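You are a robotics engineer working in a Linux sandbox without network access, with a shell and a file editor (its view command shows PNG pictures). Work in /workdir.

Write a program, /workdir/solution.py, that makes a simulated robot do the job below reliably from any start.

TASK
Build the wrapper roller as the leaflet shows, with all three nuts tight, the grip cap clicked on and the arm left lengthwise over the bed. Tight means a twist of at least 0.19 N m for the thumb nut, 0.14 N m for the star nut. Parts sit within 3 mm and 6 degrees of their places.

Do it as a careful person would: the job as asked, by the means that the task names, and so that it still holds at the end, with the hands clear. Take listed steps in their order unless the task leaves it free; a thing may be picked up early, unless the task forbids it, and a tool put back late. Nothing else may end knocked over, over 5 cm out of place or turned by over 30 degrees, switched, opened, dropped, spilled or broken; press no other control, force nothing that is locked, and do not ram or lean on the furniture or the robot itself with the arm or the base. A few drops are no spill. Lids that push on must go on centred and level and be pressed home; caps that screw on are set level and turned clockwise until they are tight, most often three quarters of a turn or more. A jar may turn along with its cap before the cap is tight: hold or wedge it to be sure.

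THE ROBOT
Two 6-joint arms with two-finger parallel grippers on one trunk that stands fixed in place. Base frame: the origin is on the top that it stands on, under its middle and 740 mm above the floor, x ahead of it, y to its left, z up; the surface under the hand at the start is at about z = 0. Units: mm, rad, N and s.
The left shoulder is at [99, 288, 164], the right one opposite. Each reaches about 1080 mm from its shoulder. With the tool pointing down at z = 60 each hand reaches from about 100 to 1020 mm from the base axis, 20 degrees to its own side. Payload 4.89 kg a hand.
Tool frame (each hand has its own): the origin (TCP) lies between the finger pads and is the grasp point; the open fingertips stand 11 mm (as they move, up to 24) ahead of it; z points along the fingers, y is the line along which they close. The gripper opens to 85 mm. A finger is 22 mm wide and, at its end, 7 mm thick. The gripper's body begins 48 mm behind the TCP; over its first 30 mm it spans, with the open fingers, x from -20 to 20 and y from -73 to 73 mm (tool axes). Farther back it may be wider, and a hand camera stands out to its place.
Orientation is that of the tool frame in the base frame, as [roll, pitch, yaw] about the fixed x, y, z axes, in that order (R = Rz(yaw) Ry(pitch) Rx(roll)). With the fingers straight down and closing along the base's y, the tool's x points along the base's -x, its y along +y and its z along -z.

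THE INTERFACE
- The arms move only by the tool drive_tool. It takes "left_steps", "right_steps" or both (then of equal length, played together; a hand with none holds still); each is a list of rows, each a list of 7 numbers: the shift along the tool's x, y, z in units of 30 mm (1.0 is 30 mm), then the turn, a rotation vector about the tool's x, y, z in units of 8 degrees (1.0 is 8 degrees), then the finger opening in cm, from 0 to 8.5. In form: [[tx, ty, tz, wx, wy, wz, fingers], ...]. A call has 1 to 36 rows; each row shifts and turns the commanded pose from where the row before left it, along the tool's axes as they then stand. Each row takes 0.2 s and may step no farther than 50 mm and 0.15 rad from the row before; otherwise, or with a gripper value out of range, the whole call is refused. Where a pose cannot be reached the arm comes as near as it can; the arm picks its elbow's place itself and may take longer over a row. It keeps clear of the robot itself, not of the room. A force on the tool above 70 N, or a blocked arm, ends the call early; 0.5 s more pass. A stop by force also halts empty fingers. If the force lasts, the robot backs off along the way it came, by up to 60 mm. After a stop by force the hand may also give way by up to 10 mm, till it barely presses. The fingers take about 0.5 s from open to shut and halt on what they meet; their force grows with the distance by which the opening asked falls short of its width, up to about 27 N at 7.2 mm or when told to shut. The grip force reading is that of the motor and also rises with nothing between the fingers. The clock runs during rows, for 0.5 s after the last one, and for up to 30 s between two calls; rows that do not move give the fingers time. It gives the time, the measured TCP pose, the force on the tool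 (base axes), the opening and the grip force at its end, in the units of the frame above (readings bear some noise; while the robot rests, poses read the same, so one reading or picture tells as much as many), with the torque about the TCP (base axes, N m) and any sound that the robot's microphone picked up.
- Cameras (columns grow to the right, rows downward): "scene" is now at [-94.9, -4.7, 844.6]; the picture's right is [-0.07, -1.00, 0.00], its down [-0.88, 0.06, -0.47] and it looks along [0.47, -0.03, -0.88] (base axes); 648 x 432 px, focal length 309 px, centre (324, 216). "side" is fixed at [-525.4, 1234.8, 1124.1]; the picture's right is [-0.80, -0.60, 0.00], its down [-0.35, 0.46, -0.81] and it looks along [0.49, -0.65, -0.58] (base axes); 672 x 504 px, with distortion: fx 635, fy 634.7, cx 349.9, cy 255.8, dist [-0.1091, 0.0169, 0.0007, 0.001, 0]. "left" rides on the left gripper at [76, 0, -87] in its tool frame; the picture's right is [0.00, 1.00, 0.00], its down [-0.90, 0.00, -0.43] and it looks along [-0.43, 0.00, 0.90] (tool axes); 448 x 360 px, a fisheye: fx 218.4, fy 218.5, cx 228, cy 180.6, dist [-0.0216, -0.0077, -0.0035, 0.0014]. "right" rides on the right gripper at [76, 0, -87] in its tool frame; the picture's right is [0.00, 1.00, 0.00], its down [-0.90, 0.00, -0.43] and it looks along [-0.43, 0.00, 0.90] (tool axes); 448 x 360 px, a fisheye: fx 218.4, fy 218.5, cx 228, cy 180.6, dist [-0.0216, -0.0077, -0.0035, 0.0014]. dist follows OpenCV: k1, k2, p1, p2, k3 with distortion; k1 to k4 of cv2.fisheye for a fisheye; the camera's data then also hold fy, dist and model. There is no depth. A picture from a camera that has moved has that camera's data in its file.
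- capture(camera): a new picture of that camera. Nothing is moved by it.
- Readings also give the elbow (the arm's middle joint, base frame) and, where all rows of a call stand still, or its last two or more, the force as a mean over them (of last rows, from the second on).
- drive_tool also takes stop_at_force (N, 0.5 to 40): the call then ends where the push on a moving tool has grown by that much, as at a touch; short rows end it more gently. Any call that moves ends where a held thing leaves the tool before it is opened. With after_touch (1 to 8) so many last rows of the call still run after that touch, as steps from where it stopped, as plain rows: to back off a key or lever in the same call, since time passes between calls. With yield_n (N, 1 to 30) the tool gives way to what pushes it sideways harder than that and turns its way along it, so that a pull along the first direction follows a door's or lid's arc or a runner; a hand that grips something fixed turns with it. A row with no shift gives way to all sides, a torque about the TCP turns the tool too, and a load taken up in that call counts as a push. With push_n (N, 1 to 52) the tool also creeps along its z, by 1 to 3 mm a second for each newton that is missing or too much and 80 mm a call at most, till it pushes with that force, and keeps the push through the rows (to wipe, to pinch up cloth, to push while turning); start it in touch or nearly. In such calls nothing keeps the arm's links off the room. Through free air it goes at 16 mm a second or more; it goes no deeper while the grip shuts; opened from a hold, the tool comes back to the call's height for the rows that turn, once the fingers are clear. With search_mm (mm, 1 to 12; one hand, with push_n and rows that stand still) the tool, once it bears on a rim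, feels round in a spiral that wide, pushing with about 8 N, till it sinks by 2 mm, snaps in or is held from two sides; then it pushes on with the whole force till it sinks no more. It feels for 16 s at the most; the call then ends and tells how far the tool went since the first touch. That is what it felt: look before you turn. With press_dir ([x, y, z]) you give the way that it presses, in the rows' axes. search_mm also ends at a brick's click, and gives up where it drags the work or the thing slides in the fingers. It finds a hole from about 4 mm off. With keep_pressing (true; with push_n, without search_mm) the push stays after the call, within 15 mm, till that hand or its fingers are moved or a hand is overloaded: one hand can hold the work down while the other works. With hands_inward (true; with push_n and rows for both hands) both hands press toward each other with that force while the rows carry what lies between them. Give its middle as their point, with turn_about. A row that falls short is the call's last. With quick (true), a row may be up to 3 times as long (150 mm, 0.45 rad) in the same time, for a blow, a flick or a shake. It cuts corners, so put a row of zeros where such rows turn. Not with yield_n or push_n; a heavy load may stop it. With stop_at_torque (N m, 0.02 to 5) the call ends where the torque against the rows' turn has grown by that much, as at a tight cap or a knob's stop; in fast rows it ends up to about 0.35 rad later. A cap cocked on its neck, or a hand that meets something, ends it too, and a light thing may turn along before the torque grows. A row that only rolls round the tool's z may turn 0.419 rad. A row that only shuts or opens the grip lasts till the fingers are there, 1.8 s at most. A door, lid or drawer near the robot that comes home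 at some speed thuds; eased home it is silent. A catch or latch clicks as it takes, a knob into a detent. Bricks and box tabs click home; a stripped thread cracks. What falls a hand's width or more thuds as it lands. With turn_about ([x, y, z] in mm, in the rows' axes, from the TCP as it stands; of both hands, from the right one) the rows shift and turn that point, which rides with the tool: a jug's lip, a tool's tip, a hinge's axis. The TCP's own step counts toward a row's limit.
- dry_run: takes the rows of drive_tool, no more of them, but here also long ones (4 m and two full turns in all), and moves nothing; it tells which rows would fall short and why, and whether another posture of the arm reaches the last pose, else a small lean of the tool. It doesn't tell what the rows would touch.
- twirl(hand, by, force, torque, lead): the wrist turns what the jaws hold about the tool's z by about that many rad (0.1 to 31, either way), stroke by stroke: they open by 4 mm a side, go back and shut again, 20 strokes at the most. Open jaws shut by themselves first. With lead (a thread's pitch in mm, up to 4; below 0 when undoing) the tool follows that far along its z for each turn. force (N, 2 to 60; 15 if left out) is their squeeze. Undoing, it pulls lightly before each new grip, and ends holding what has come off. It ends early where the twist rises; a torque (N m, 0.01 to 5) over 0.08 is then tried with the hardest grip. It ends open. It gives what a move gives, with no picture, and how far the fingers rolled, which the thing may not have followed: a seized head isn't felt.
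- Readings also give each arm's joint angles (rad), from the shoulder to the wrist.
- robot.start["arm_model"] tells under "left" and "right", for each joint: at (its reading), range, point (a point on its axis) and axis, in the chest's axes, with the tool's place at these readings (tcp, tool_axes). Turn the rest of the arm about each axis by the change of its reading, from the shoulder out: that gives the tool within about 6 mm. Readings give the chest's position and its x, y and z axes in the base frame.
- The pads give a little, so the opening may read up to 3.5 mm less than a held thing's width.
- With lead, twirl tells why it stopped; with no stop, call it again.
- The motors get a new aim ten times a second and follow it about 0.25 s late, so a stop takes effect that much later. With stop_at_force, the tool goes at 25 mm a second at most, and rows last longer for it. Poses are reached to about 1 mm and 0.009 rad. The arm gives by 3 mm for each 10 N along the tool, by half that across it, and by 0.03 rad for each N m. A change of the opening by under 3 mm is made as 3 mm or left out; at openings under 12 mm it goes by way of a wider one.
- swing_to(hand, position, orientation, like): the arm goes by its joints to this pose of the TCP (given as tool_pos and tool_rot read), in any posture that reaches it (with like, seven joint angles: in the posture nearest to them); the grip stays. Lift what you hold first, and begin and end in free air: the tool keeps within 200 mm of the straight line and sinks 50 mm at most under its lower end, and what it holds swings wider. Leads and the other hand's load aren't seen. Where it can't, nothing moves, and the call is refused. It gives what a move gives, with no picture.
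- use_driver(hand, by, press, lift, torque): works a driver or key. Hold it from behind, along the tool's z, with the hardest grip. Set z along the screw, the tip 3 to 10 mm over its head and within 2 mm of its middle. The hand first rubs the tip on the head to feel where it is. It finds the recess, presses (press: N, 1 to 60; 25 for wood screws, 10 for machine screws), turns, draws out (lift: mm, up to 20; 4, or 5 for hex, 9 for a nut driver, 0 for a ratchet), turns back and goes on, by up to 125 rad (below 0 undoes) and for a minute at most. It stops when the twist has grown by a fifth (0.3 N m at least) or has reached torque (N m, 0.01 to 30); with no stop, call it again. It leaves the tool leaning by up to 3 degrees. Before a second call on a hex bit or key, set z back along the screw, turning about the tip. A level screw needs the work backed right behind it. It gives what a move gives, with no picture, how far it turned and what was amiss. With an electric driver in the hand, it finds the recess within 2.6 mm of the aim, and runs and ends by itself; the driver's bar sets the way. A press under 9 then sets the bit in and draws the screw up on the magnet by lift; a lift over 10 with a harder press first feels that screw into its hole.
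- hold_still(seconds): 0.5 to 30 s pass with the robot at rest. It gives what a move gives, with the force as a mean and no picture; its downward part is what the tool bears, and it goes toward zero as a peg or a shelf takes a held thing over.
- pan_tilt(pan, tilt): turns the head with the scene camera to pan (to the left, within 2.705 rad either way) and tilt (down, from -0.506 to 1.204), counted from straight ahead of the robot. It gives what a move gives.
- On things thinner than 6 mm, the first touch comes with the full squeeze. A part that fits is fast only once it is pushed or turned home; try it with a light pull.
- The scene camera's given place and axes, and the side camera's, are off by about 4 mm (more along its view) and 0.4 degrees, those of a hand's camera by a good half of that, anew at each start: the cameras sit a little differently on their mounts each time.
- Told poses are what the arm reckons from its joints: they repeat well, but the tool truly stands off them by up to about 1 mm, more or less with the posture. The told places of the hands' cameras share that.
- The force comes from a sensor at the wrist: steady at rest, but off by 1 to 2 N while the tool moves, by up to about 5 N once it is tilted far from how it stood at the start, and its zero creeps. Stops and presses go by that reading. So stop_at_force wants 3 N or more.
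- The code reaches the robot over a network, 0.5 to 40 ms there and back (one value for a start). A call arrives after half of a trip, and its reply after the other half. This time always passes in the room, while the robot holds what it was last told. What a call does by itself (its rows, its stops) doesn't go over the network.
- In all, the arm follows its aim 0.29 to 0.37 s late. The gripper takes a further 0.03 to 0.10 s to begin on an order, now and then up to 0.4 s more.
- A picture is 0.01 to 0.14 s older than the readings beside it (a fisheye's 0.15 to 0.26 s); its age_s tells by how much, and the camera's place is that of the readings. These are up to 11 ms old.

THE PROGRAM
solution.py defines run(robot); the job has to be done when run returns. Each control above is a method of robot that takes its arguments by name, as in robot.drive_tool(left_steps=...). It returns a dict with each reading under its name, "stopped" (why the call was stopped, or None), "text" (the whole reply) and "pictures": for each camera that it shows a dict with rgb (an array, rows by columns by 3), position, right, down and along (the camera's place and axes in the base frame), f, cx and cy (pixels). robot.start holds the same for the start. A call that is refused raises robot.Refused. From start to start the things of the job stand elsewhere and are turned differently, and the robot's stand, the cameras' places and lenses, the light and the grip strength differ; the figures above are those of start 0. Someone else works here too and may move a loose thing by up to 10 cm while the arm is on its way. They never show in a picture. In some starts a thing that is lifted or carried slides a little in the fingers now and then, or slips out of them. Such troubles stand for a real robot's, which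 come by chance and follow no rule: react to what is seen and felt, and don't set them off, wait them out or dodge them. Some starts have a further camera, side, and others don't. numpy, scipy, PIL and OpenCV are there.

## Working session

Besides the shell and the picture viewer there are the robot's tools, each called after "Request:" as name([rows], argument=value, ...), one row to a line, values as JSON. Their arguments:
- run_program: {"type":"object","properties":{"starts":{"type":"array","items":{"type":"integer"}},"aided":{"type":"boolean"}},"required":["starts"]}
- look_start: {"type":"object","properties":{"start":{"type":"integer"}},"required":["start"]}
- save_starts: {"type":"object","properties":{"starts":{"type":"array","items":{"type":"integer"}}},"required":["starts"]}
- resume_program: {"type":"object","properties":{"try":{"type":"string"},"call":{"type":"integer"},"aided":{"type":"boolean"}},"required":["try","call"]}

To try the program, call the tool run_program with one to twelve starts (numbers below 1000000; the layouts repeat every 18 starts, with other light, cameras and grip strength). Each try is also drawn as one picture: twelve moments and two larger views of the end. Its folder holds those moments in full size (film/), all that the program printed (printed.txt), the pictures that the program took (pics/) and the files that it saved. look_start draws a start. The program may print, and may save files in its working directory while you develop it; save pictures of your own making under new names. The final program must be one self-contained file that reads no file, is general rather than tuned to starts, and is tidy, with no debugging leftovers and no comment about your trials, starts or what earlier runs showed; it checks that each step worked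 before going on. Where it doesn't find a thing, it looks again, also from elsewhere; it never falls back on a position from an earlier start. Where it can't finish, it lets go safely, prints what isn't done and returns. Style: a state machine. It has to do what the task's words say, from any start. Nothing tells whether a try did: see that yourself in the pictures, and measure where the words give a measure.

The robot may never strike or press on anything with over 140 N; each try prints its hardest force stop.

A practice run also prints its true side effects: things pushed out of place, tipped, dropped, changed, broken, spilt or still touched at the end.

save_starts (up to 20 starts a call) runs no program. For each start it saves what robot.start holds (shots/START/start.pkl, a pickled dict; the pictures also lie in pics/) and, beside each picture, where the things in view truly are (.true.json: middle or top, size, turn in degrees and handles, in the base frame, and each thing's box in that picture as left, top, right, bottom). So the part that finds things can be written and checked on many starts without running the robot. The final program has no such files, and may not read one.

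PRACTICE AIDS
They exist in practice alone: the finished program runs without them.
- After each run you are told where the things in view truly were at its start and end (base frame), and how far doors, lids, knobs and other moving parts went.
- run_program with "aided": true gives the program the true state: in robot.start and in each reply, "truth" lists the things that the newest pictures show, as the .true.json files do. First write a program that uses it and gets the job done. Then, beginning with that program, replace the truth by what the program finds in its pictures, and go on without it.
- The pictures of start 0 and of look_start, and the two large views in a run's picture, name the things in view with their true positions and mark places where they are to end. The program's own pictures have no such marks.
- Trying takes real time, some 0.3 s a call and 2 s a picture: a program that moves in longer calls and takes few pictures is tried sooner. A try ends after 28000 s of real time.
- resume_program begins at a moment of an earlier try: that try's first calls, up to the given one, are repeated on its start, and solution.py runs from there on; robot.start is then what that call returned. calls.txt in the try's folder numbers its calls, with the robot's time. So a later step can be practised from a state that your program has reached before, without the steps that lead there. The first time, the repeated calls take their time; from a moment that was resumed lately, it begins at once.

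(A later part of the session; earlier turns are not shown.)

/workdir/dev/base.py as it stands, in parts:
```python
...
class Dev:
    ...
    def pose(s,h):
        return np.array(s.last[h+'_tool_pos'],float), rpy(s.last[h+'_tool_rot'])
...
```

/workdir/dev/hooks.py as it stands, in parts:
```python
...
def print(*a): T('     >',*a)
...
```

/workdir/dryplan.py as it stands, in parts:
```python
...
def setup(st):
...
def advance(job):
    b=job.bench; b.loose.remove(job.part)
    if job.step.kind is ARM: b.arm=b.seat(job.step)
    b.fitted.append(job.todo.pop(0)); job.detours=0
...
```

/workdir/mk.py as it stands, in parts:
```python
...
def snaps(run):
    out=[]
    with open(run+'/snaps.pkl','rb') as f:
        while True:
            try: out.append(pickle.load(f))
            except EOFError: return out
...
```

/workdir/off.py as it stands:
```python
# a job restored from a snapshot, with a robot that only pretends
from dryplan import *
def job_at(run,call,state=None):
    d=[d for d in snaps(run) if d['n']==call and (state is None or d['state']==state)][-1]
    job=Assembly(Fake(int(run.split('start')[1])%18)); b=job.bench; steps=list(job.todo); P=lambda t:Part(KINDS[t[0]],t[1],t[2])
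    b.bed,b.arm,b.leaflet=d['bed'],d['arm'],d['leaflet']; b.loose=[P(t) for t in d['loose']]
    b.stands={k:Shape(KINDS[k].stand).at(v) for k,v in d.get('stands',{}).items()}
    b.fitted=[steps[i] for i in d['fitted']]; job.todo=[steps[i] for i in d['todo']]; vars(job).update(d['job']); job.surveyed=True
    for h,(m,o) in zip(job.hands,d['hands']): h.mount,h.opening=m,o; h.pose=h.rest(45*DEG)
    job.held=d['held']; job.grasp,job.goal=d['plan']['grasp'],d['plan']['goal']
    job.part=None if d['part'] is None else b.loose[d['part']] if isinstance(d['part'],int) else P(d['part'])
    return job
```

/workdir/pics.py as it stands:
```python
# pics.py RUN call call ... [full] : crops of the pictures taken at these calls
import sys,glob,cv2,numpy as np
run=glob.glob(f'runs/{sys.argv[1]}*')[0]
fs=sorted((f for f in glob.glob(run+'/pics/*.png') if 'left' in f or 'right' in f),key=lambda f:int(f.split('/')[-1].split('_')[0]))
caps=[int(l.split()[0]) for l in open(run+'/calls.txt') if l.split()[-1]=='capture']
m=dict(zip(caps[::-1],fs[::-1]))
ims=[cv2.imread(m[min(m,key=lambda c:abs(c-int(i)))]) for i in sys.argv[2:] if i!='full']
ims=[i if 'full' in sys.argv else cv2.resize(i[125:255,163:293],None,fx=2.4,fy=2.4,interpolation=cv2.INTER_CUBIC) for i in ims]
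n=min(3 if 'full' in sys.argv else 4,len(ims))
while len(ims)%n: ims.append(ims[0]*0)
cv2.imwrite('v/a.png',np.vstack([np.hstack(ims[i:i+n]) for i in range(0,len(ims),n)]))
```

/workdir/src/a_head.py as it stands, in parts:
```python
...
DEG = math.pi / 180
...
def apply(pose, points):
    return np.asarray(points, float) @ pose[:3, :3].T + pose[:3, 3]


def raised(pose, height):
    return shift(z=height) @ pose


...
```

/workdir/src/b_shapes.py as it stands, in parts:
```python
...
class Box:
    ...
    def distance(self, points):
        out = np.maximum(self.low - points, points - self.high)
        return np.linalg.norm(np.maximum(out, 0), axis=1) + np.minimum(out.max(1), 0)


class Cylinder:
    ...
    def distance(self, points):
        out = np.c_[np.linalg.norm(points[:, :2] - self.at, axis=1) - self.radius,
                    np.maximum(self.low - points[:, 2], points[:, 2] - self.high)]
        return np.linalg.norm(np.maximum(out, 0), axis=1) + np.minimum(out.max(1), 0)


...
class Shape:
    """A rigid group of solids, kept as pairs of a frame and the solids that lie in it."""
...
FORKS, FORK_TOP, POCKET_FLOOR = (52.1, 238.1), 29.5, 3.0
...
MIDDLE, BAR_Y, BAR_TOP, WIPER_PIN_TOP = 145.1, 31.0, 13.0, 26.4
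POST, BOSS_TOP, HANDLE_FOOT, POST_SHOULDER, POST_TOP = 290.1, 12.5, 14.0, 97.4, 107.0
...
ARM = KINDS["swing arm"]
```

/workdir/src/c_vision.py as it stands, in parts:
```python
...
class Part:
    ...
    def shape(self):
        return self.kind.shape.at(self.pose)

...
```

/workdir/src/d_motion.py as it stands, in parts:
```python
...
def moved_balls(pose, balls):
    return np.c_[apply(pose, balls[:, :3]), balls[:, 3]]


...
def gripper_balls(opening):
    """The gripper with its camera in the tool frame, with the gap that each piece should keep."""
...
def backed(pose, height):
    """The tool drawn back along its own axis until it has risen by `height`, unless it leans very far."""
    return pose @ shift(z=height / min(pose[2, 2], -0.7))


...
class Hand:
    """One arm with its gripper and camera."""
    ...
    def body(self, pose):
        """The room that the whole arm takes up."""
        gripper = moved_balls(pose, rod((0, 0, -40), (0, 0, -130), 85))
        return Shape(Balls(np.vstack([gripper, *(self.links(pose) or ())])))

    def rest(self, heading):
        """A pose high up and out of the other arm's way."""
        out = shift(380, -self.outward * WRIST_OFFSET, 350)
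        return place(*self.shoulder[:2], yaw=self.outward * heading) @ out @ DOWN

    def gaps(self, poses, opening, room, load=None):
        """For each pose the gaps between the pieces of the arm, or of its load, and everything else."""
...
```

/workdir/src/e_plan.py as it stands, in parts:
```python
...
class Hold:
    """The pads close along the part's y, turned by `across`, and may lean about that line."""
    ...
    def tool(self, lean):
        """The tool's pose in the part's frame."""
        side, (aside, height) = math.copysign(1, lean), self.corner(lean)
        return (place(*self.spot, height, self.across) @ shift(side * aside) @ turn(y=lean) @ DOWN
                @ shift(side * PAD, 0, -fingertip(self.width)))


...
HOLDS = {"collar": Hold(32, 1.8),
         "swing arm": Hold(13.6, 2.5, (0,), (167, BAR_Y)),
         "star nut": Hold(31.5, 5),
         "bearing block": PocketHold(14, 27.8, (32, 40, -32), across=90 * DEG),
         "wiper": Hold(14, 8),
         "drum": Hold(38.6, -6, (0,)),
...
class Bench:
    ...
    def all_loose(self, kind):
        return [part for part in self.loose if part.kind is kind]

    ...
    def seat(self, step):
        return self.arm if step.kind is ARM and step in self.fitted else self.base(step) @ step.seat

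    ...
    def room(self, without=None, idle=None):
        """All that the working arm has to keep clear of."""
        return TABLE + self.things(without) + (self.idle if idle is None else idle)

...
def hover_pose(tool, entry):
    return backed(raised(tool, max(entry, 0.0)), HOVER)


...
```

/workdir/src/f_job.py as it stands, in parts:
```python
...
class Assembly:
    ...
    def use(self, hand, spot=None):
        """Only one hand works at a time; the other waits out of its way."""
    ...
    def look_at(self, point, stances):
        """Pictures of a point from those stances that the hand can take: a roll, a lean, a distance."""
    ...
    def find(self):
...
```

```bash
cd /workdir && for r in 46 53 51 60; do echo "## $r"; grep "find_mount\|calibrate a\|loose" runs/039_start$r/trace.txt | grep -v "> " | head -12 | cut -c1-200; done; python3 - <<'EOF'
import cv2,numpy as np
L=[(46,1),(46,2),(46,3),(46,4),(53,1),(53,2),(53,5),(53,6),(51,1),(51,2),(51,4),(60,2)]
ims=[cv2.resize(cv2.imread(f'/workdir/runs/039_start{r}/fit{n:03d}.jpg'),(330,330)) for r,n in L]
cv2.imwrite('/workdir/v/a.png',np.vstack([np.hstack(ims[i:i+4]) for i in range(0,12,4)]))
EOF
```

```text
## 46
 60    81    fit 1 find_mount q=0.38 w=0.33 seen=1.00 d= [-1.05 -3.37 -0.66  0.22  0.97  0.97] at [228.8  238.01  11.34] -81.7 mount [ 1.13 -6.66  3.61 -0.72  0.55  0.37]
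 60    81   !! Setback the swing arm did not show well enough to calibrate a camera
103   145    fit 2 find_mount q=0.33 w=0.26 seen=1.00 d= [-0.39  5.85 -0.92  1.41  0.85 -1.13] at [224.88 243.27  11.08] -81.3 mount [-10.6   -3.5    4.29   0.23   1.71   0.36]
103   145   !! Setback the swing arm did not show well enough to calibrate a camera
164   226    fit 3 find_mount q=0.38 w=0.32 seen=1.00 d= [ 1.53  3.82  0.36 -1.21 -0.94 -1.45] at [187.22 251.49  12.36] -69.9 mount [ 8.13  1.83 -0.41 -0.6  -0.93 -0.83]
164   226   !! Setback the swing arm did not show well enough to calibrate a camera
225   308    fit 4 find_mount q=0.66 w=0.62 seen=1.00 d= [-0.02  0.27 -0.02  0.09  0.06 -0.08] at [180.22 248.19  11.98] -65.0 mount [-0.36  0.33  1.13  0.02  0.1   0.13]
245   342    fit 5 find_mount q=0.68 w=0.62 seen=1.00 d= [ 0.09 -0.08  0.68  0.17 -0.08  0.01] at [179.99 247.69  12.66] -64.9 mount [ 0.37 -0.75 -0.48 -0.24 -0.09 -0.02]
245   342 loose [('swing', 245, 117, np.float64(0.6)), ('colla', 207, 381, np.float64(0.79)), ('colla', 402, 307, np.float64(0.75)), ('star ', 323, -265, np.float64(0.61)), ('beari', 304, 497, np.floa
442   697 loose [('wiper', 232, -383, np.float64(0.86)), ('drum', 476, -326, np.float64(0.52)), ('cover', 225, 289, np.float64(0.76)), ('thumb', 406, -264, np.float64(0.81)), ('thumb', 372, -206, np.f
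525   844 loose [('cover', 225, 289, np.float64(0.76)), ('thumb', 406, -264, np.float64(0.81)), ('thumb', 372, -206, np.float64(0.78)), ('grip', 360, 363, np.float64(0.74)), ('cap', 356, 449, np.float
537   865 loose [('cover', 225, 289, np.float64(0.76)), ('thumb', 406, -264, np.float64(0.81)), ('thumb', 372, -206, np.float64(0.78)), ('grip', 360, 363, np.float64(0.74)), ('cap', 356, 449, np.float
## 53
 59    79    fit 1 find_mount q=0.34 w=0.33 seen=1.00 d= [-2.14  0.17  0.9   0.37  1.02  0.07] at [219.5  188.72  12.9 ] -84.5 mount [ 1.96 -5.56  2.6  -1.12  0.56  0.01]
 59    79   !! Setback the swing arm did not show well enough to calibrate a camera
120   172    fit 2 find_mount q=0.34 w=0.33 seen=1.00 d= [-1.95  1.09  0.71  0.84  0.6  -0.09] at [215.11 201.4   12.71] -82.3 mount [ 2.68 -4.89  0.86 -1.05  0.46  0.06]
120   172   !! Setback the swing arm did not show well enough to calibrate a camera
181   256    fit 3 find_mount q=0.34 w=0.33 seen=1.00 d= [-0.59  1.76  0.89  0.8   0.27 -0.28] at [205.71 212.56  12.89] -79.4 mount [ 2.47 -3.22  4.3  -0.49  0.12  0.02]
181   256   !! Setback the swing arm did not show well enough to calibrate a camera
242   339    fit 4 find_mount q=0.34 w=0.31 seen=1.00 d= [-0.17  2.94  0.61 -0.99 -0.65 -1.23] at [199.6  215.25  12.61] -77.2 mount [ 3.6   2.2  -0.36 -0.22  0.07 -0.37]
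242   339   !! Setback the swing arm did not show well enough to calibrate a camera
285   404    fit 5 find_mount q=0.48 w=0.41 seen=1.00 d= [-0.88  3.45 -0.12 -0.54  0.18 -0.93] at [191.74 214.75  11.88] -68.7 mount [ 8.51  2.15 -3.05 -0.53 -0.85 -0.26]
285   404   !! Setback the swing arm did not show well enough to calibrate a camera
346   488    fit 6 find_mount q=0.72 w=0.69 seen=1.00 d= [-0.02  1.36  0.71  0.21 -0.09 -0.3 ] at [188.86 211.82  12.7 ] -66.6 mount [ 1.19  3.48 -0.97  0.12  0.01  0.24]
366   522    fit 7 find_mount q=0.74 w=0.71 seen=1.00 d= [-0.09  0.79 -0.39  0.13 -0.16 -0.12] at [187.97 211.24  12.32] -66.4 mount [ 1.12  0.45 -2.07 -0.38  0.13  0.03]
## 51
 60    78    fit 1 find_mount q=0.72 w=0.70 seen=1.00 d= [ 0.04  0.04  0.13 -0.38 -0.32 -0.19] at [ 189.23 -131.05   12.13] -78.8 mount [ 1.8  -0.21  0.71 -0.44  0.14  0.19]
 82   115    fit 2 find_mount q=0.24 w=0.22 seen=1.00 d= [ 3.32 -0.48 -0.13 -0.32  0.86  0.26] at [ 189.47 -147.02   12.  ] -76.4 mount [  4.59   5.34 -20.8   -0.19  -0.75  -0.53]
 82   115   !! Setback the swing arm did not show well enough to calibrate a camera
141   195    fit 3 find_mount q=0.73 w=0.71 seen=1.00 d= [ 0.06  0.1   0.18 -0.43 -0.32 -0.24] at [ 168.72 -157.88   12.18] -70.1 mount [ 1.95 -0.21  0.87 -0.43  0.09  0.22]
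163   231    fit 4 find_mount q=0.74 w=0.71 seen=1.00 d= [-0.03 -0.09  1.11 -0.09 -0.21  0.25] at [ 168.85 -157.23   13.29] -70.0 mount [ 2.43  1.16 -4.05 -0.07 -0.14 -0.06]
163   231 loose [('swing', 222, -293, np.float64(0.64)), ('colla', 345, 117, np.float64(0.84)), ('colla', 474, -4, np.float64(0.76)), ('colla', 565, 97, np.float64(0.75)), ('star ', 322, -691, np.floa
210   314 loose [('colla', 474, -4, np.float64(0.76)), ('colla', 565, 97, np.float64(0.75)), ('star ', 322, -691, np.float64(0.67)), ('beari', 476, 144, np.float64(0.63)), ('beari', 77, -97, np.float6
331   446 loose [('colla', 474, -4, np.float64(0.76)), ('colla', 565, 97, np.float64(0.75)), ('star ', 322, -691, np.float64(0.67)), ('beari', 476, 144, np.float64(0.63)), ('beari', 77, -97, np.float6
362   469 loose [('colla', 474, -4, np.float64(0.76)), ('colla', 565, 97, np.float64(0.75)), ('star ', 322, -691, np.float64(0.67)), ('beari', 476, 144, np.float64(0.63)), ('beari', 77, -97, np.float6
393   492 loose [('colla', 474, -4, np.float64(0.76)), ('colla', 565, 97, np.float64(0.75)), ('star ', 322, -691, np.float64(0.67)), ('beari', 476, 144, np.float64(0.63)), ('beari', 77, -97, np.float6
## 60
 60    80    fit 1 find_mount q=0.76 w=0.72 seen=1.00 d= [ 0.02 -0.17  0.15 -0.29 -0.18  0.14] at [203.21 148.26  12.15] -88.0 mount [ 1.44 -0.21 -0.27 -0.04  0.25 -0.09]
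 80   113    fit 2 find_mount q=0.56 w=0.49 seen=1.00 d= [ 0.6   0.21 -0.38  0.52 -0.18  0.76] at [200.46 142.12  11.77] -84.3 mount [ 2.33  0.65  0.41 -0.17  0.22  0.22]
 80   113   !! Setback the swing arm did not show well enough to calibrate a camera
121   169    fit 3 find_mount q=0.74 w=0.70 seen=1.00 d= [ 0.05 -0.11  0.25 -0.1  -0.37  0.11] at [199.76 142.08  12.25] -84.2 mount [ 1.77 -0.21 -0.45 -0.03  0.16 -0.08]
142   205    fit 4 find_mount q=0.68 w=0.64 seen=1.00 d= [ 0.13  0.08  0.67  0.28 -0.34  0.05] at [200.01 141.95  12.92] -84.2 mount [ 2.88  1.08 -0.74 -0.13  0.12 -0.04]
142   205 loose [('swing', 218, -3, np.float64(0.6)), ('colla', 316, 403, np.float64(0.73)), ('colla', 245, 255, np.float64(0.72)), ('colla', 530, 318, np.float64(0.66)), ('star ', 313, -439, np.float
368   598 loose [('colla', 530, 318, np.float64(0.66)), ('drum', 418, -357, np.float64(0.69)), ('cover', 418, 301, np.float64(0.62)), ('thumb', 351, -313, np.float64(0.77)), ('thumb', 300, -270, np.fl
521   838 loose [('colla', 530, 318, np.float64(0.66)), ('thumb', 351, -313, np.float64(0.77)), ('thumb', 300, -270, np.float64(0.77)), ('grip', 256, 349, np.float64(0.72)), ('cap', 220, 194, np.float
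1001  1707 loose [('grip', 256, 349, np.float64(0.72)), ('cap', 220, 194, np.float64(0.83)), ('colla', 420, 409, 1.0)]
1013  1728 loose [('grip', 256, 349, np.float64(0.72)), ('cap', 220, 194, np.float64(0.83)), ('colla', 420, 409, 1.0)]
1025  1749 loose [('grip', 256, 349, np.float64(0.72)), ('cap', 220, 194, np.float64(0.83)), ('colla', 420, 409, 1.0)]
1037  1770 loose [('grip', 256, 349, np.float64(0.72)), ('cap', 220, 194, np.float64(0.83)), ('colla', 420, 409, 1.0)]
```

View /workdir/v/a.png

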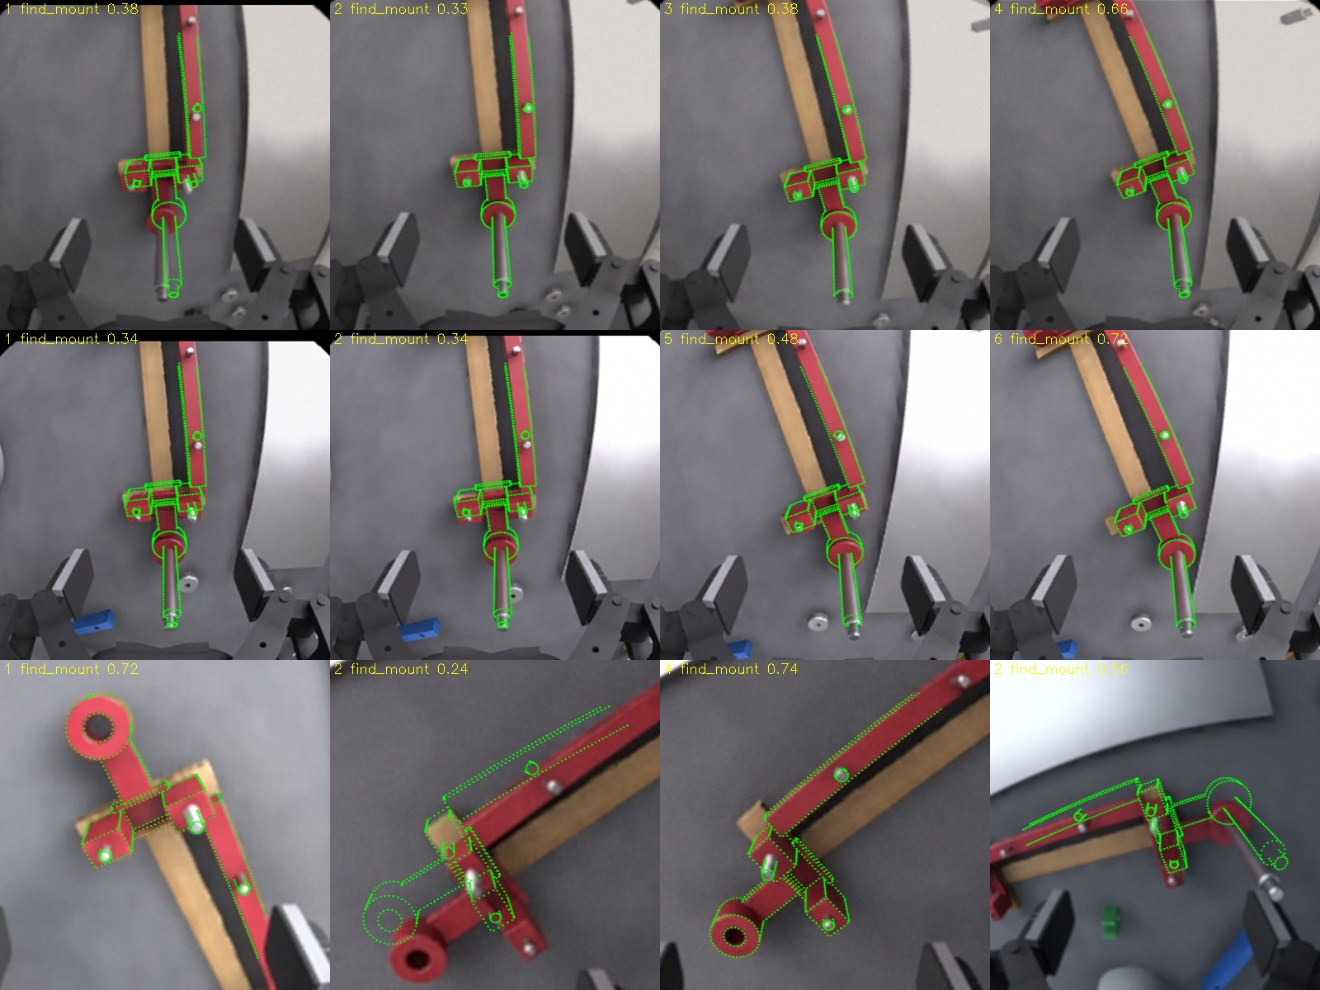

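```bash
cd /workdir && cat > t6.py <<'EOF'
from off import *
def test(job,out):
    arm,=job.bench.all_loose(ARM)
    def follow(self,legs,speed=1):
        poses=[leg(t) for leg in legs for t in np.linspace(0,1,25)]
        g=self.gaps(poses,self.opening,arm.shape()); m=[x.min() for x in g]; i=int(np.argmin(m)); nb=len(gripper_balls(85))
        out.append(f'{m[i]:.0f}/{m[-1]:.0f}'+(f'(leg{i//25} ball{g[i].argmin()}/{nb})' if m[i]<8 else ''))
        self.pose=legs[-1](1)
    Hand.follow=follow
    stances = (-135, 0, 80), (-90, 20, 170), (-45, 0, 80), (45, 0, 80), (90, -15, 150), (135, 0, 80)
    for hand in job.hands[::-1]:
        spots={fork:apply(arm.pose,(fork,0,FORK_TOP)) for fork in FORKS}
        for fork in sorted(FORKS,key=lambda fork:abs(np.hypot(*(spots[fork]-hand.shoulder)[:2])-450)):
            out.append('\n   '+hand.side+' '+'io'[fork>100]); job.use(hand,spots[fork]); k=len(list(job.look_at(spots[fork],stances)))
            if k>=4: break
for r in sys.argv[1:]:
    run=glob.glob(f'runs/{r}*')[0][5:]; d=[d for d in snaps(run) if d['state']=='CALIBRATE'][0]
    job=job_at(run,d['n'],'CALIBRATE'); out=[]; test(job,out); print(run,job.bench.loose[0].pose[:3,3],*out)
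EOF
python3 t6.py 039_start46 039_start53 039_start51 039_start60 039_start45 039_start48 037_start50; sed -n '/CALIBRATE/,/!!/p' runs/039_start46/trace.txt | head -20 | cut -c1-200
```

```text
039_start46 [234.74 229.85  12.  ] 
   right o 27/51 31/72 0/0(leg1 ball10/162) 0/51(leg0 ball10/162) 31/55 0/0(leg2 ball124/162) 
   left o 0/289(leg0 ball124/162) -2/-2(leg2 ball124/162) -5/75(leg1 ball124/162) 30/47 -2/-2(leg1 ball21/162) -4/55(leg1 ball10/162) 29/47
039_start53 [220.58 176.9   12.  ] 
   right o 27/50 31/72 -1/-1(leg1 ball11/162) -2/50(leg1 ball97/162) 32/55 -1/-1(leg1 ball125/162) 
   left o -1/289(leg1 ball125/162) -2/-2(leg1 ball135/162) -2/76(leg1 ball135/162) 25/44 -2/-2(leg1 ball21/162) -3/56(leg1 ball10/162) 27/44
039_start51 [ 185.1  -133.79   12.  ] 
   right i 54/54 54/55 54/59 54/54 54/62 59/59 
   left i 59/289 58/58 58/148 54/54 53/58 58/131 54/54
039_start60 [203.96 145.21  12.  ] 
   right i 51/53 53/137 62/62 53/53 53/119 62/62 
   left o 49/289 0/0(leg2 ball135/162) 0/77(leg0 ball135/162) 24/42 0/0(leg2 ball21/162) 0/57(leg0 ball21/162) 26/42
039_start45 [262.99  70.79  12.  ] 
   right i 54/54 54/137 63/63 53/54 54/119 63/63 
   left i 60/289 60/64 64/148 54/54 53/64 64/127 54/54
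039_start48 [216.98  52.03  12.  ] 
   right i 54/54 54/137 63/63 53/54 54/119 63/63 
   left i 60/289 60/63 53/54 53/63 63/128 54/54
037_start50 [106.4   46.85  12.  ] 
   right i 53/53 53/137 63/63 53/53 53/119 63/63 
   left i 60/289 58/58 54/54 53/58 
   left o 258/289 10/12 12/82 20/29 12/12 12/61 19/29
 42    49 CALIBRATE wall 71 cpu 8
 60    81    fit 1 find_mount q=0.38 w=0.33 seen=1.00 d= [-1.05 -3.37 -0.66  0.22  0.97  0.97] at [228.8  238.01  11.34] -81.7 mount [ 1.13 -6.66  3.61 -0.72  0.55  0.37]
 60    81   !! Setback the swing arm did not show well enough to calibrate a camera
 60    81      > CALIBRATE: the swing arm did not show well enough to calibrate a camera
 60    81 RECOVER wall 114 cpu 10
 61    84    r drive 3  [256.3, -6.8, 122.0] F [0.3, 0.11, 0.16] M [-0.01, 0.04, 0.02] w 85.1  
 63    86    r drive 7  [256.2, -6.9, 181.8] F [-0.02, 0.07, -0.15] M [-0.02, -0.04, 0.0] w 85.1  
 63    86 ===== 0 lower pivot collar
 63    86 SURVEY wall 119 cpu 10
 85   119 CALIBRATE wall 165 cpu 14
103   145    fit 2 find_mount q=0.33 w=0.26 seen=1.00 d= [-0.39  5.85 -0.92  1.41  0.85 -1.13] at [224.88 243.27  11.08] -81.3 mount [-10.6   -3.5    4.29   0.23   1.71   0.36]
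103   145   !! Setback the swing arm did not show well enough to calibrate a camera
103   145      > CALIBRATE: the swing arm did not show well enough to calibrate a camera
103   145 RECOVER wall 203 cpu 16
104   148    r drive 3  [264.2, 5.1, 121.9] F [-0.26, -0.11, 0.15] M [0.03, -0.08, 0.02] w 85.1  
106   150    r drive 7  [263.5, 4.7, 182.0] F [-0.03, 0.07, -0.37] M [-0.02, 0.01, 0.01] w 85.1  
106   150 ===== 0 lower pivot collar
106   150 SURVEY wall 208 cpu 16
146   197 CALIBRATE wall 283 cpu 22
164   226    fit 3 find_mount q=0.38 w=0.32 seen=1.00 d= [ 1.53  3.82  0.36 -1.21 -0.94 -1.45] at [187.22 251.49  12.36] -69.9 mount [ 8.13  1.83 -0.41 -0.6  -0.93 -0.83]
```

```bash
cd /workdir && sed -n '/CALIBRATE/,/!!/p' runs/039_start51/trace.txt | head -8 | cut -c1-200; sed -n '/===== 1 /,/ 275 /p' runs/039_start51/trace.txt | grep -v "  dry\|> " | cut -c1-190 | head -60; python3 pics.py 039_start51 45 60 67 70 76 82 full
```

```text
 42    48 CALIBRATE wall 77 cpu 9
 60    78    fit 1 find_mount q=0.72 w=0.70 seen=1.00 d= [ 0.04  0.04  0.13 -0.38 -0.32 -0.19] at [ 189.23 -131.05   12.13] -78.8 mount [ 1.8  -0.21  0.71 -0.44  0.14  0.19]
 82   115    fit 2 find_mount q=0.24 w=0.22 seen=1.00 d= [ 3.32 -0.48 -0.13 -0.32  0.86  0.26] at [ 189.47 -147.02   12.  ] -76.4 mount [  4.59   5.34 -20.8   -0.19  -0.75  -0.53]
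 82   115   !! Setback the swing arm did not show well enough to calibrate a camera
 82   115      > CALIBRATE: the swing arm did not show well enough to calibrate a camera
 82   115 RECOVER wall 169 cpu 12
 83   118    l drive 3  [199.4, -182.0, 122.7] F [0.19, -1.0, 0.2] M [0.17, 0.02, 0.02] w 85.3  
 85   120    l drive 7  [199.4, -181.5, 181.8] F [0.41, -0.28, -0.19] M [0.07, 0.07, 0.01] w 85.3  
186   286 ===== 1 swing arm
189   286 PLAN right part [ 168.85 -157.23   13.29] grasp [178.55  31.    26.55   0.    50.     0.  ] pick [-44.12 235.55  46.81  19.42 -17.45] goal [ 282.33   55.98    0.     -0.     -0.   
189   286 PICK wall 423 cpu 29
191   293    r drive 32  [281.4, -376.0, 96.2] F [0.6, 2.5, -0.83] M [-0.13, 0.11, 0.13] w 28.1  
192   293    fit 13 pick q=0.62 w=0.54 seen=0.68 d= [ 0.43 -0.59 -0.   -0.   -0.    0.1 ] at [ 169.04 -158.79   13.29] -69.9
193   295    r drive 6  [272.1, -348.1, 70.0] F [0.68, 3.33, 2.77] M [-0.5, 0.11, 0.16] w 28.1  
194   296    r drive 12 {'force': 8} [270.2, -344.1, 66.6] F [0.7, 3.7, 1.2] M [-0.36, 0.11, 0.13] w 28.1 row 3: TOUCH 
194   296   !! Setback the fingers met something on the way to the swing arm
194   296 RECOVER wall 439 cpu 29
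195   298    r drive 3  [270.2, -344.1, 66.9] F [0.82, 3.69, 1.11] M [-0.38, 0.11, 0.16] w 34.0  
197   300    r drive 8  [292.9, -406.1, 122.0] F [0.62, 2.68, -0.49] M [-0.14, 0.12, 0.14] w 34.0  
197   300 ===== 1 swing arm
197   300 SEARCH wall 445 cpu 29
210   314    pinpoint 3 9 ('swing arm', array([ 222.53, -296.62,   65.5 ]), array([0., 0., 1.]))
210   314    fit 14 pin
210   314 loose [('colla', 474, -4, np.float64(0.76)), ('colla', 565, 97, np.float64(0.75)), ('star ', 322, -691, np.float64(0.67)), ('beari', 476, 144, np.float64(0.63)), ('beari', 77, -97,
210   314 ===== 1 swing arm
214   314 PLAN right part [ 171.82 -159.57   12.  ] grasp [178.55  31.    26.55   0.    50.     0.  ] pick [-45.47 234.57  47.1   19.22 -17.  ] goal [ 282.33   55.98    0.     -0.     -0.   
214   314 PICK wall 481 cpu 36
216   325    r drive 16  [281.4, -379.5, 94.4] F [-0.03, 2.68, -0.93] M [-0.15, 0.02, 0.08] w 28.1  
217   325    fit 15 pick q=0.65 w=0.61 seen=0.66 d= [ 0.05 -0.79 -0.   -0.   -0.    0.25] at [ 171.27 -159.71   12.  ] -70.7
218   327    r drive 6  [271.5, -350.8, 67.7] F [0.26, 2.58, -0.88] M [-0.16, 0.05, 0.11] w 28.1  
219   330    r drive 12 {'force': 8} [259.7, -317.6, 38.0] F [0.44, 2.72, -0.28] M [-0.2, 0.07, 0.15] w 28.1  
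220   331    r drive 3  [259.8, -317.8, 38.7] F [0.63, 3.37, 2.47] M [-0.17, 0.43, 0.08] w 15.1  
221   331    fit 16 check_hold q=0.24 w=0.18 seen=0.49 d= [ 0.77 -0.01 -0.86 -0.06  0.1   0.88] at [ 173.42 -157.63   13.09] -71.5
221   331   !! Setback the swing arm has shifted in the fingers
221   331 RECOVER wall 496 cpu 36
221   331 SET_DOWN wall 496 cpu 36
222   333    r drive 6 {'force': 4} [259.9, -317.8, 38.4] F [1.37, 3.52, 6.34] M [-0.05, 0.21, -0.04] w 14.9 row 6: TOUCH 
223   334    r drive 3  [259.9, -317.8, 38.4] F [-0.06, 2.66, -0.61] M [-0.15, 0.04, 0.05] w 26.7  
225   337    r drive 8  [281.9, -380.1, 93.2] F [0.32, 2.87, -0.38] M [-0.22, 0.09, 0.13] w 26.7  
225   337 ===== 1 swing arm
227   337 PLAN right part [ 171.27 -159.71   12.  ] grasp [178.55  31.    26.55   0.    50.     0.  ] pick [-45.23 235.43  47.11  19.21 -17.  ] goal [ 282.33   55.98    0.     -0.     -0.   
227   337 PICK wall 506 cpu 37
229   342    r drive 23  [281.9, -379.8, 93.6] F [0.24, 2.96, -0.93] M [-0.2, 0.08, 0.15] w 26.7  
230   342    fit 17 pick q=0.67 w=0.61 seen=0.65 d= [ 0.44 -0.41  0.   -0.   -0.   -0.06] at [ 180.83 -159.33   12.  ] -73.7
231   344    r drive 6  [270.6, -355.2, 67.1] F [0.61, 2.6, -0.23] M [-0.26, 0.07, 0.13] w 26.7  
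232   347    r drive 12 {'force': 8} [259.8, -322.6, 38.6] F [0.19, 2.89, -0.23] M [-0.21, 0.0, 0.06] w 26.7  
233   348    r drive 3  [259.8, -322.7, 39.4] F [0.68, 3.44, 2.99] M [-0.22, 0.44, 0.03] w 14.9  
234   348    fit 18 check_hold q=0.24 w=0.18 seen=0.48 d= [-0.25  0.01 -0.96 -0.17  0.1   1.11] at [ 182.9  -158.36   13.14] -74.8
234   348   !! Setback the swing arm has shifted in the fingers
234   348 RECOVER wall 524 cpu 37
234   348 SET_DOWN wall 524 cpu 37
235   350    r drive 3  [260.6, -322.1, 39.4] F [-1.29, 2.2, 3.45] M [-0.15, 0.49, 0.1] w 14.9  
236   351    r drive 6 {'force': 4} [261.1, -322.3, 39.0] F [-0.82, 3.16, 8.4] M [-0.24, 0.26, 0.05] w 14.9 row 5: TOUCH 
237   353    r drive 3  [261.1, -322.3, 39.0] F [0.64, 2.71, 0.19] M [-0.17, 0.1, 0.14] w 26.7  
239   355    r drive 8  [279.6, -385.4, 94.3] F [0.39, 2.96, -0.43] M [-0.18, 0.09, 0.13] w 26.7  
239   355 ===== 1 swing arm
241   355 PLAN right part [ 180.83 -159.33   12.  ] grasp [178.55  31.    26.55   0.    50.     0.  ] pick [-47.95 228.45  47.03  19.46 -17.24] goal [ 282.33   55.98    0.     -0.     -0.   
241   355 PICK wall 541 cpu 37
243   360    r drive 23  [279.6, -385.5, 93.2] F [-0.3, 2.54, -0.6] M [-0.11, 0.03, 0.03] w 26.7  
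244   360    fit 19 pick q=0.70 w=0.66 seen=0.65 d= [ 0.14 -0.68 -0.   -0.   -0.   -0.29] at [ 191.67 -159.47   12.  ] -77.0
245   362    r drive 6  [269.6, -360.4, 68.2] F [0.87, 2.34, -0.96] M [-0.08, 0.11, 0.15] w 26.7  
246   365    r drive 12 {'force': 8} [261.8, -326.1, 38.5] F [0.48, 2.38, -0.25] M [-0.21, 0.05, 0.09] w 26.7  
247   367    r drive 3  [261.7, -326.0, 39.0] F [0.89, 2.83, 2.06] M [-0.16, 0.37, -0.02] w 14.9  
248   367    fit 20 check_hold q=0.23 w=0.18 seen=0.48 d= [ 0.76  0.02 -0.99 -0.57 -0.03  0.83] at [ 193.7  -157.79   12.58] -77.8
248   367   !! Setback the swing arm has shifted in the fingers
248   367 RECOVER wall 561 cpu 38
248   367 SET_DOWN wall 561 cpu 38
249   368    r drive 6 {'force': 4} [261.8, -326.1, 38.7] F [1.0, 2.1, 1.1] M [-0.13, 0.26, 0.03] w 14.9 row 4: TOUCH 
```

View /workdir/runs/039_start51/film.png

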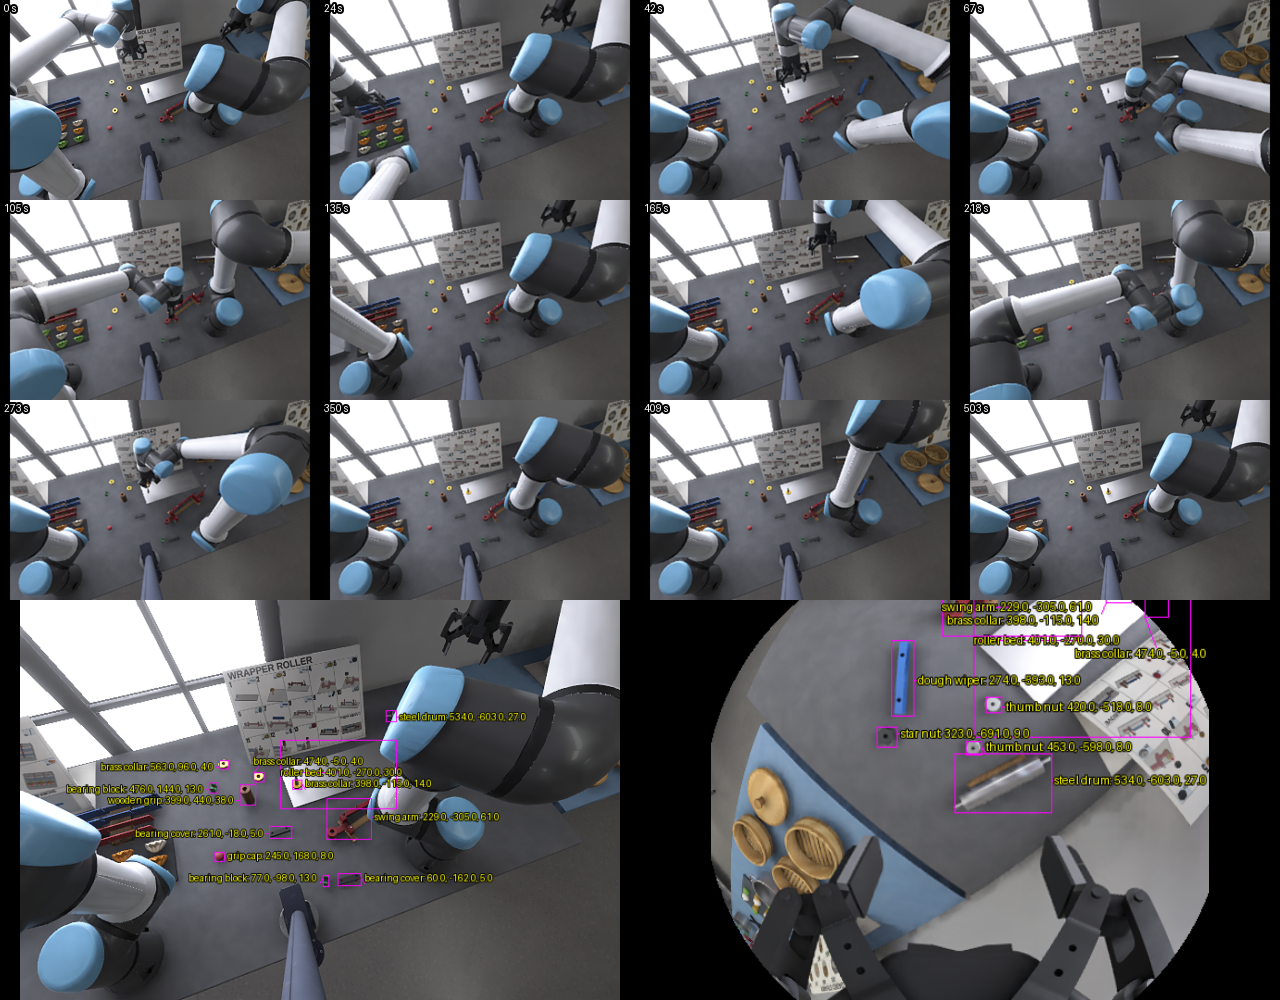

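```bash
cd /workdir && grep "PLAN\|find_mount\|!!" runs/034_start33/trace.txt | head -8 | cut -c1-210; cat > t7.py <<'EOF'
from dryplan import *
job=setup(15); b=job.bench; advance_=job.todo
job.find(); advance(job); job.find(); part=job.part; step=job.step; L,R=job.hands
print(part.pose[:3,3],apply(part.pose,(POST,0,0)),R.shoulder)
for name,grasp in [('0',HOLDS['swing arm'].tool(0)),('-15',HOLDS['swing arm'].tool(-15*DEG)),('15',HOLDS['swing arm'].tool(15*DEG))]+[(f'f{a}',Hold(13.6,2.5,(0,),(167,BAR_Y),math.pi).tool(a*DEG)) for a in (0,15,25,35,50)]:
    poses=[backed(part.pose@grasp,x) for x in (2.5,30,60)]; goal=b.seat(step)@grasp; gp=[raised(goal,.5),raised(goal,22),hover_pose(goal,43)]
    print(name,'L things',[round(g.min()) for g in L.gaps(poses+gp,29,b.room(part,Shape()))],'cramp',round(max(map(L.cramp,poses+gp)),2),'self',[round(g.min()) for g in [part.shape().distance(moved_balls(p,gripper_balls(29)[gripper_balls(29)[:,2]<-30])[:,:3])-gripper_balls(29)[gripper_balls(29)[:,2]<-30][:,3] for p in poses]],
       'idle',{h:round(min(g.min() for g in L.gaps(poses,29,R.body(R.rest(h*DEG))))) for h in (-30,-10,10,30,45,80,110,140,160)})
EOF
python3 t7.py
```

```text
 60    78    fit 1 find_mount q=0.64 seen=0.70 d= [-0.12 -0.48 -0.   -0.    0.   -0.48] at [ 186.96 -130.37   12.  ] -78.6
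 60    78    fit 2 find_mount q=0.68 seen=0.88 d= [-0.56  0.21 -0.    0.    0.   -0.47] at [ 187.23 -131.49   12.  ] -78.6
 60    78    fit 3 find_mount q=0.62 seen=0.62 d= [-1.12 -0.35 -0.   -0.   -0.   -0.67] at [ 188.58 -133.2    12.  ] -78.8
 60    78    fit 4 find_mount q=0.68 seen=0.69 d= [-0.38 -0.22  0.   -0.   -0.   -0.5 ] at [ 191.5  -131.84   12.  ] -78.7
 60    78    fit 5 find_mount q=0.68 seen=0.64 d= [-0.02 -0.98 -0.   -0.   -0.   -0.61] at [ 191.37 -129.65   12.  ] -78.8
 60    78    fit 6 find_mount q=0.55 seen=0.90 d= [-0.54 -0.28 -0.   -0.    0.    0.44] at [ 189.97 -128.87   12.  ] -78.7
 60    78    fit 7 find_mount q=0.74 seen=1.00 d= [ 0.07  0.07 -0.13 -0.32 -0.36 -0.02] at [ 189.4  -131.03   11.87] -78.7 mount [ 2.73 -0.06 -3.28 -0.15 -0.1   0.13]
 60    78    fit 8 find_mount q=0.73 seen=0.63 d= [-0.03 -0.09 -0.   -0.    0.    0.01] at [ 189.3  -131.02   11.87] -78.7
[ 190.2  -131.25   12.  ] [ 245.55 -416.02   12.  ] [  59.9 -419.9  164.1]
0 L things [18, 45, 75, 12, 33, 86] cramp 0.0 self [32, 58, 82] idle {-30: -111, -10: -23, 10: 43, 30: 0, 45: -22, 80: -16, 110: 28, 140: 101, 160: 105}
-15 L things [18, 45, 75, 12, 33, 86] cramp 0.0 self [24, 51, 81] idle {-30: -52, -10: 35, 10: 40, 30: 3, 45: -4, 80: 39, 110: 101, 140: 117, 160: 117}
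15 L things [18, 45, 75, 12, 33, 86] cramp 0.0 self [30, 46, 66] idle {-30: -120, -10: -80, 10: 22, 30: 10, 45: -21, 80: -39, 110: -24, 140: 38, 160: 87}
f0 L things [18, 45, 75, 12, 33, 86] cramp 0.78 self [23, 37, 60] idle {-30: -111, -10: -23, 10: 43, 30: 0, 45: -22, 80: -16, 110: 28, 140: 101, 160: 105}
f15 L things [18, 45, 75, 12, 33, 86] cramp 0.75 self [38, 61, 86] idle {-30: -52, -10: 35, 10: 40, 30: 3, 45: -4, 80: 3, 110: 61, 140: 117, 160: 117}
f25 L things [18, 45, 75, 12, 33, 86] cramp 0.74 self [36, 53, 77] idle {-30: -22, -10: 59, 10: 42, 30: 11, 45: 11, 80: 16, 110: 78, 140: 125, 160: 125}
f35 L things [18, 45, 75, 12, 33, 86] cramp 0.76 self [29, 46, 61] idle {-30: -9, -10: 90, 10: 48, 30: 24, 45: 14, 80: 33, 110: 98, 140: 134, 160: 134}
f50 L things [17, 43, 55, 2, 23, 74] cramp 0.82 self [9, 27, 36] idle {-30: 54, -10: 101, 10: 64, 30: 39, 45: 26, 80: 64, 110: 132, 140: 143, 160: 143}
```

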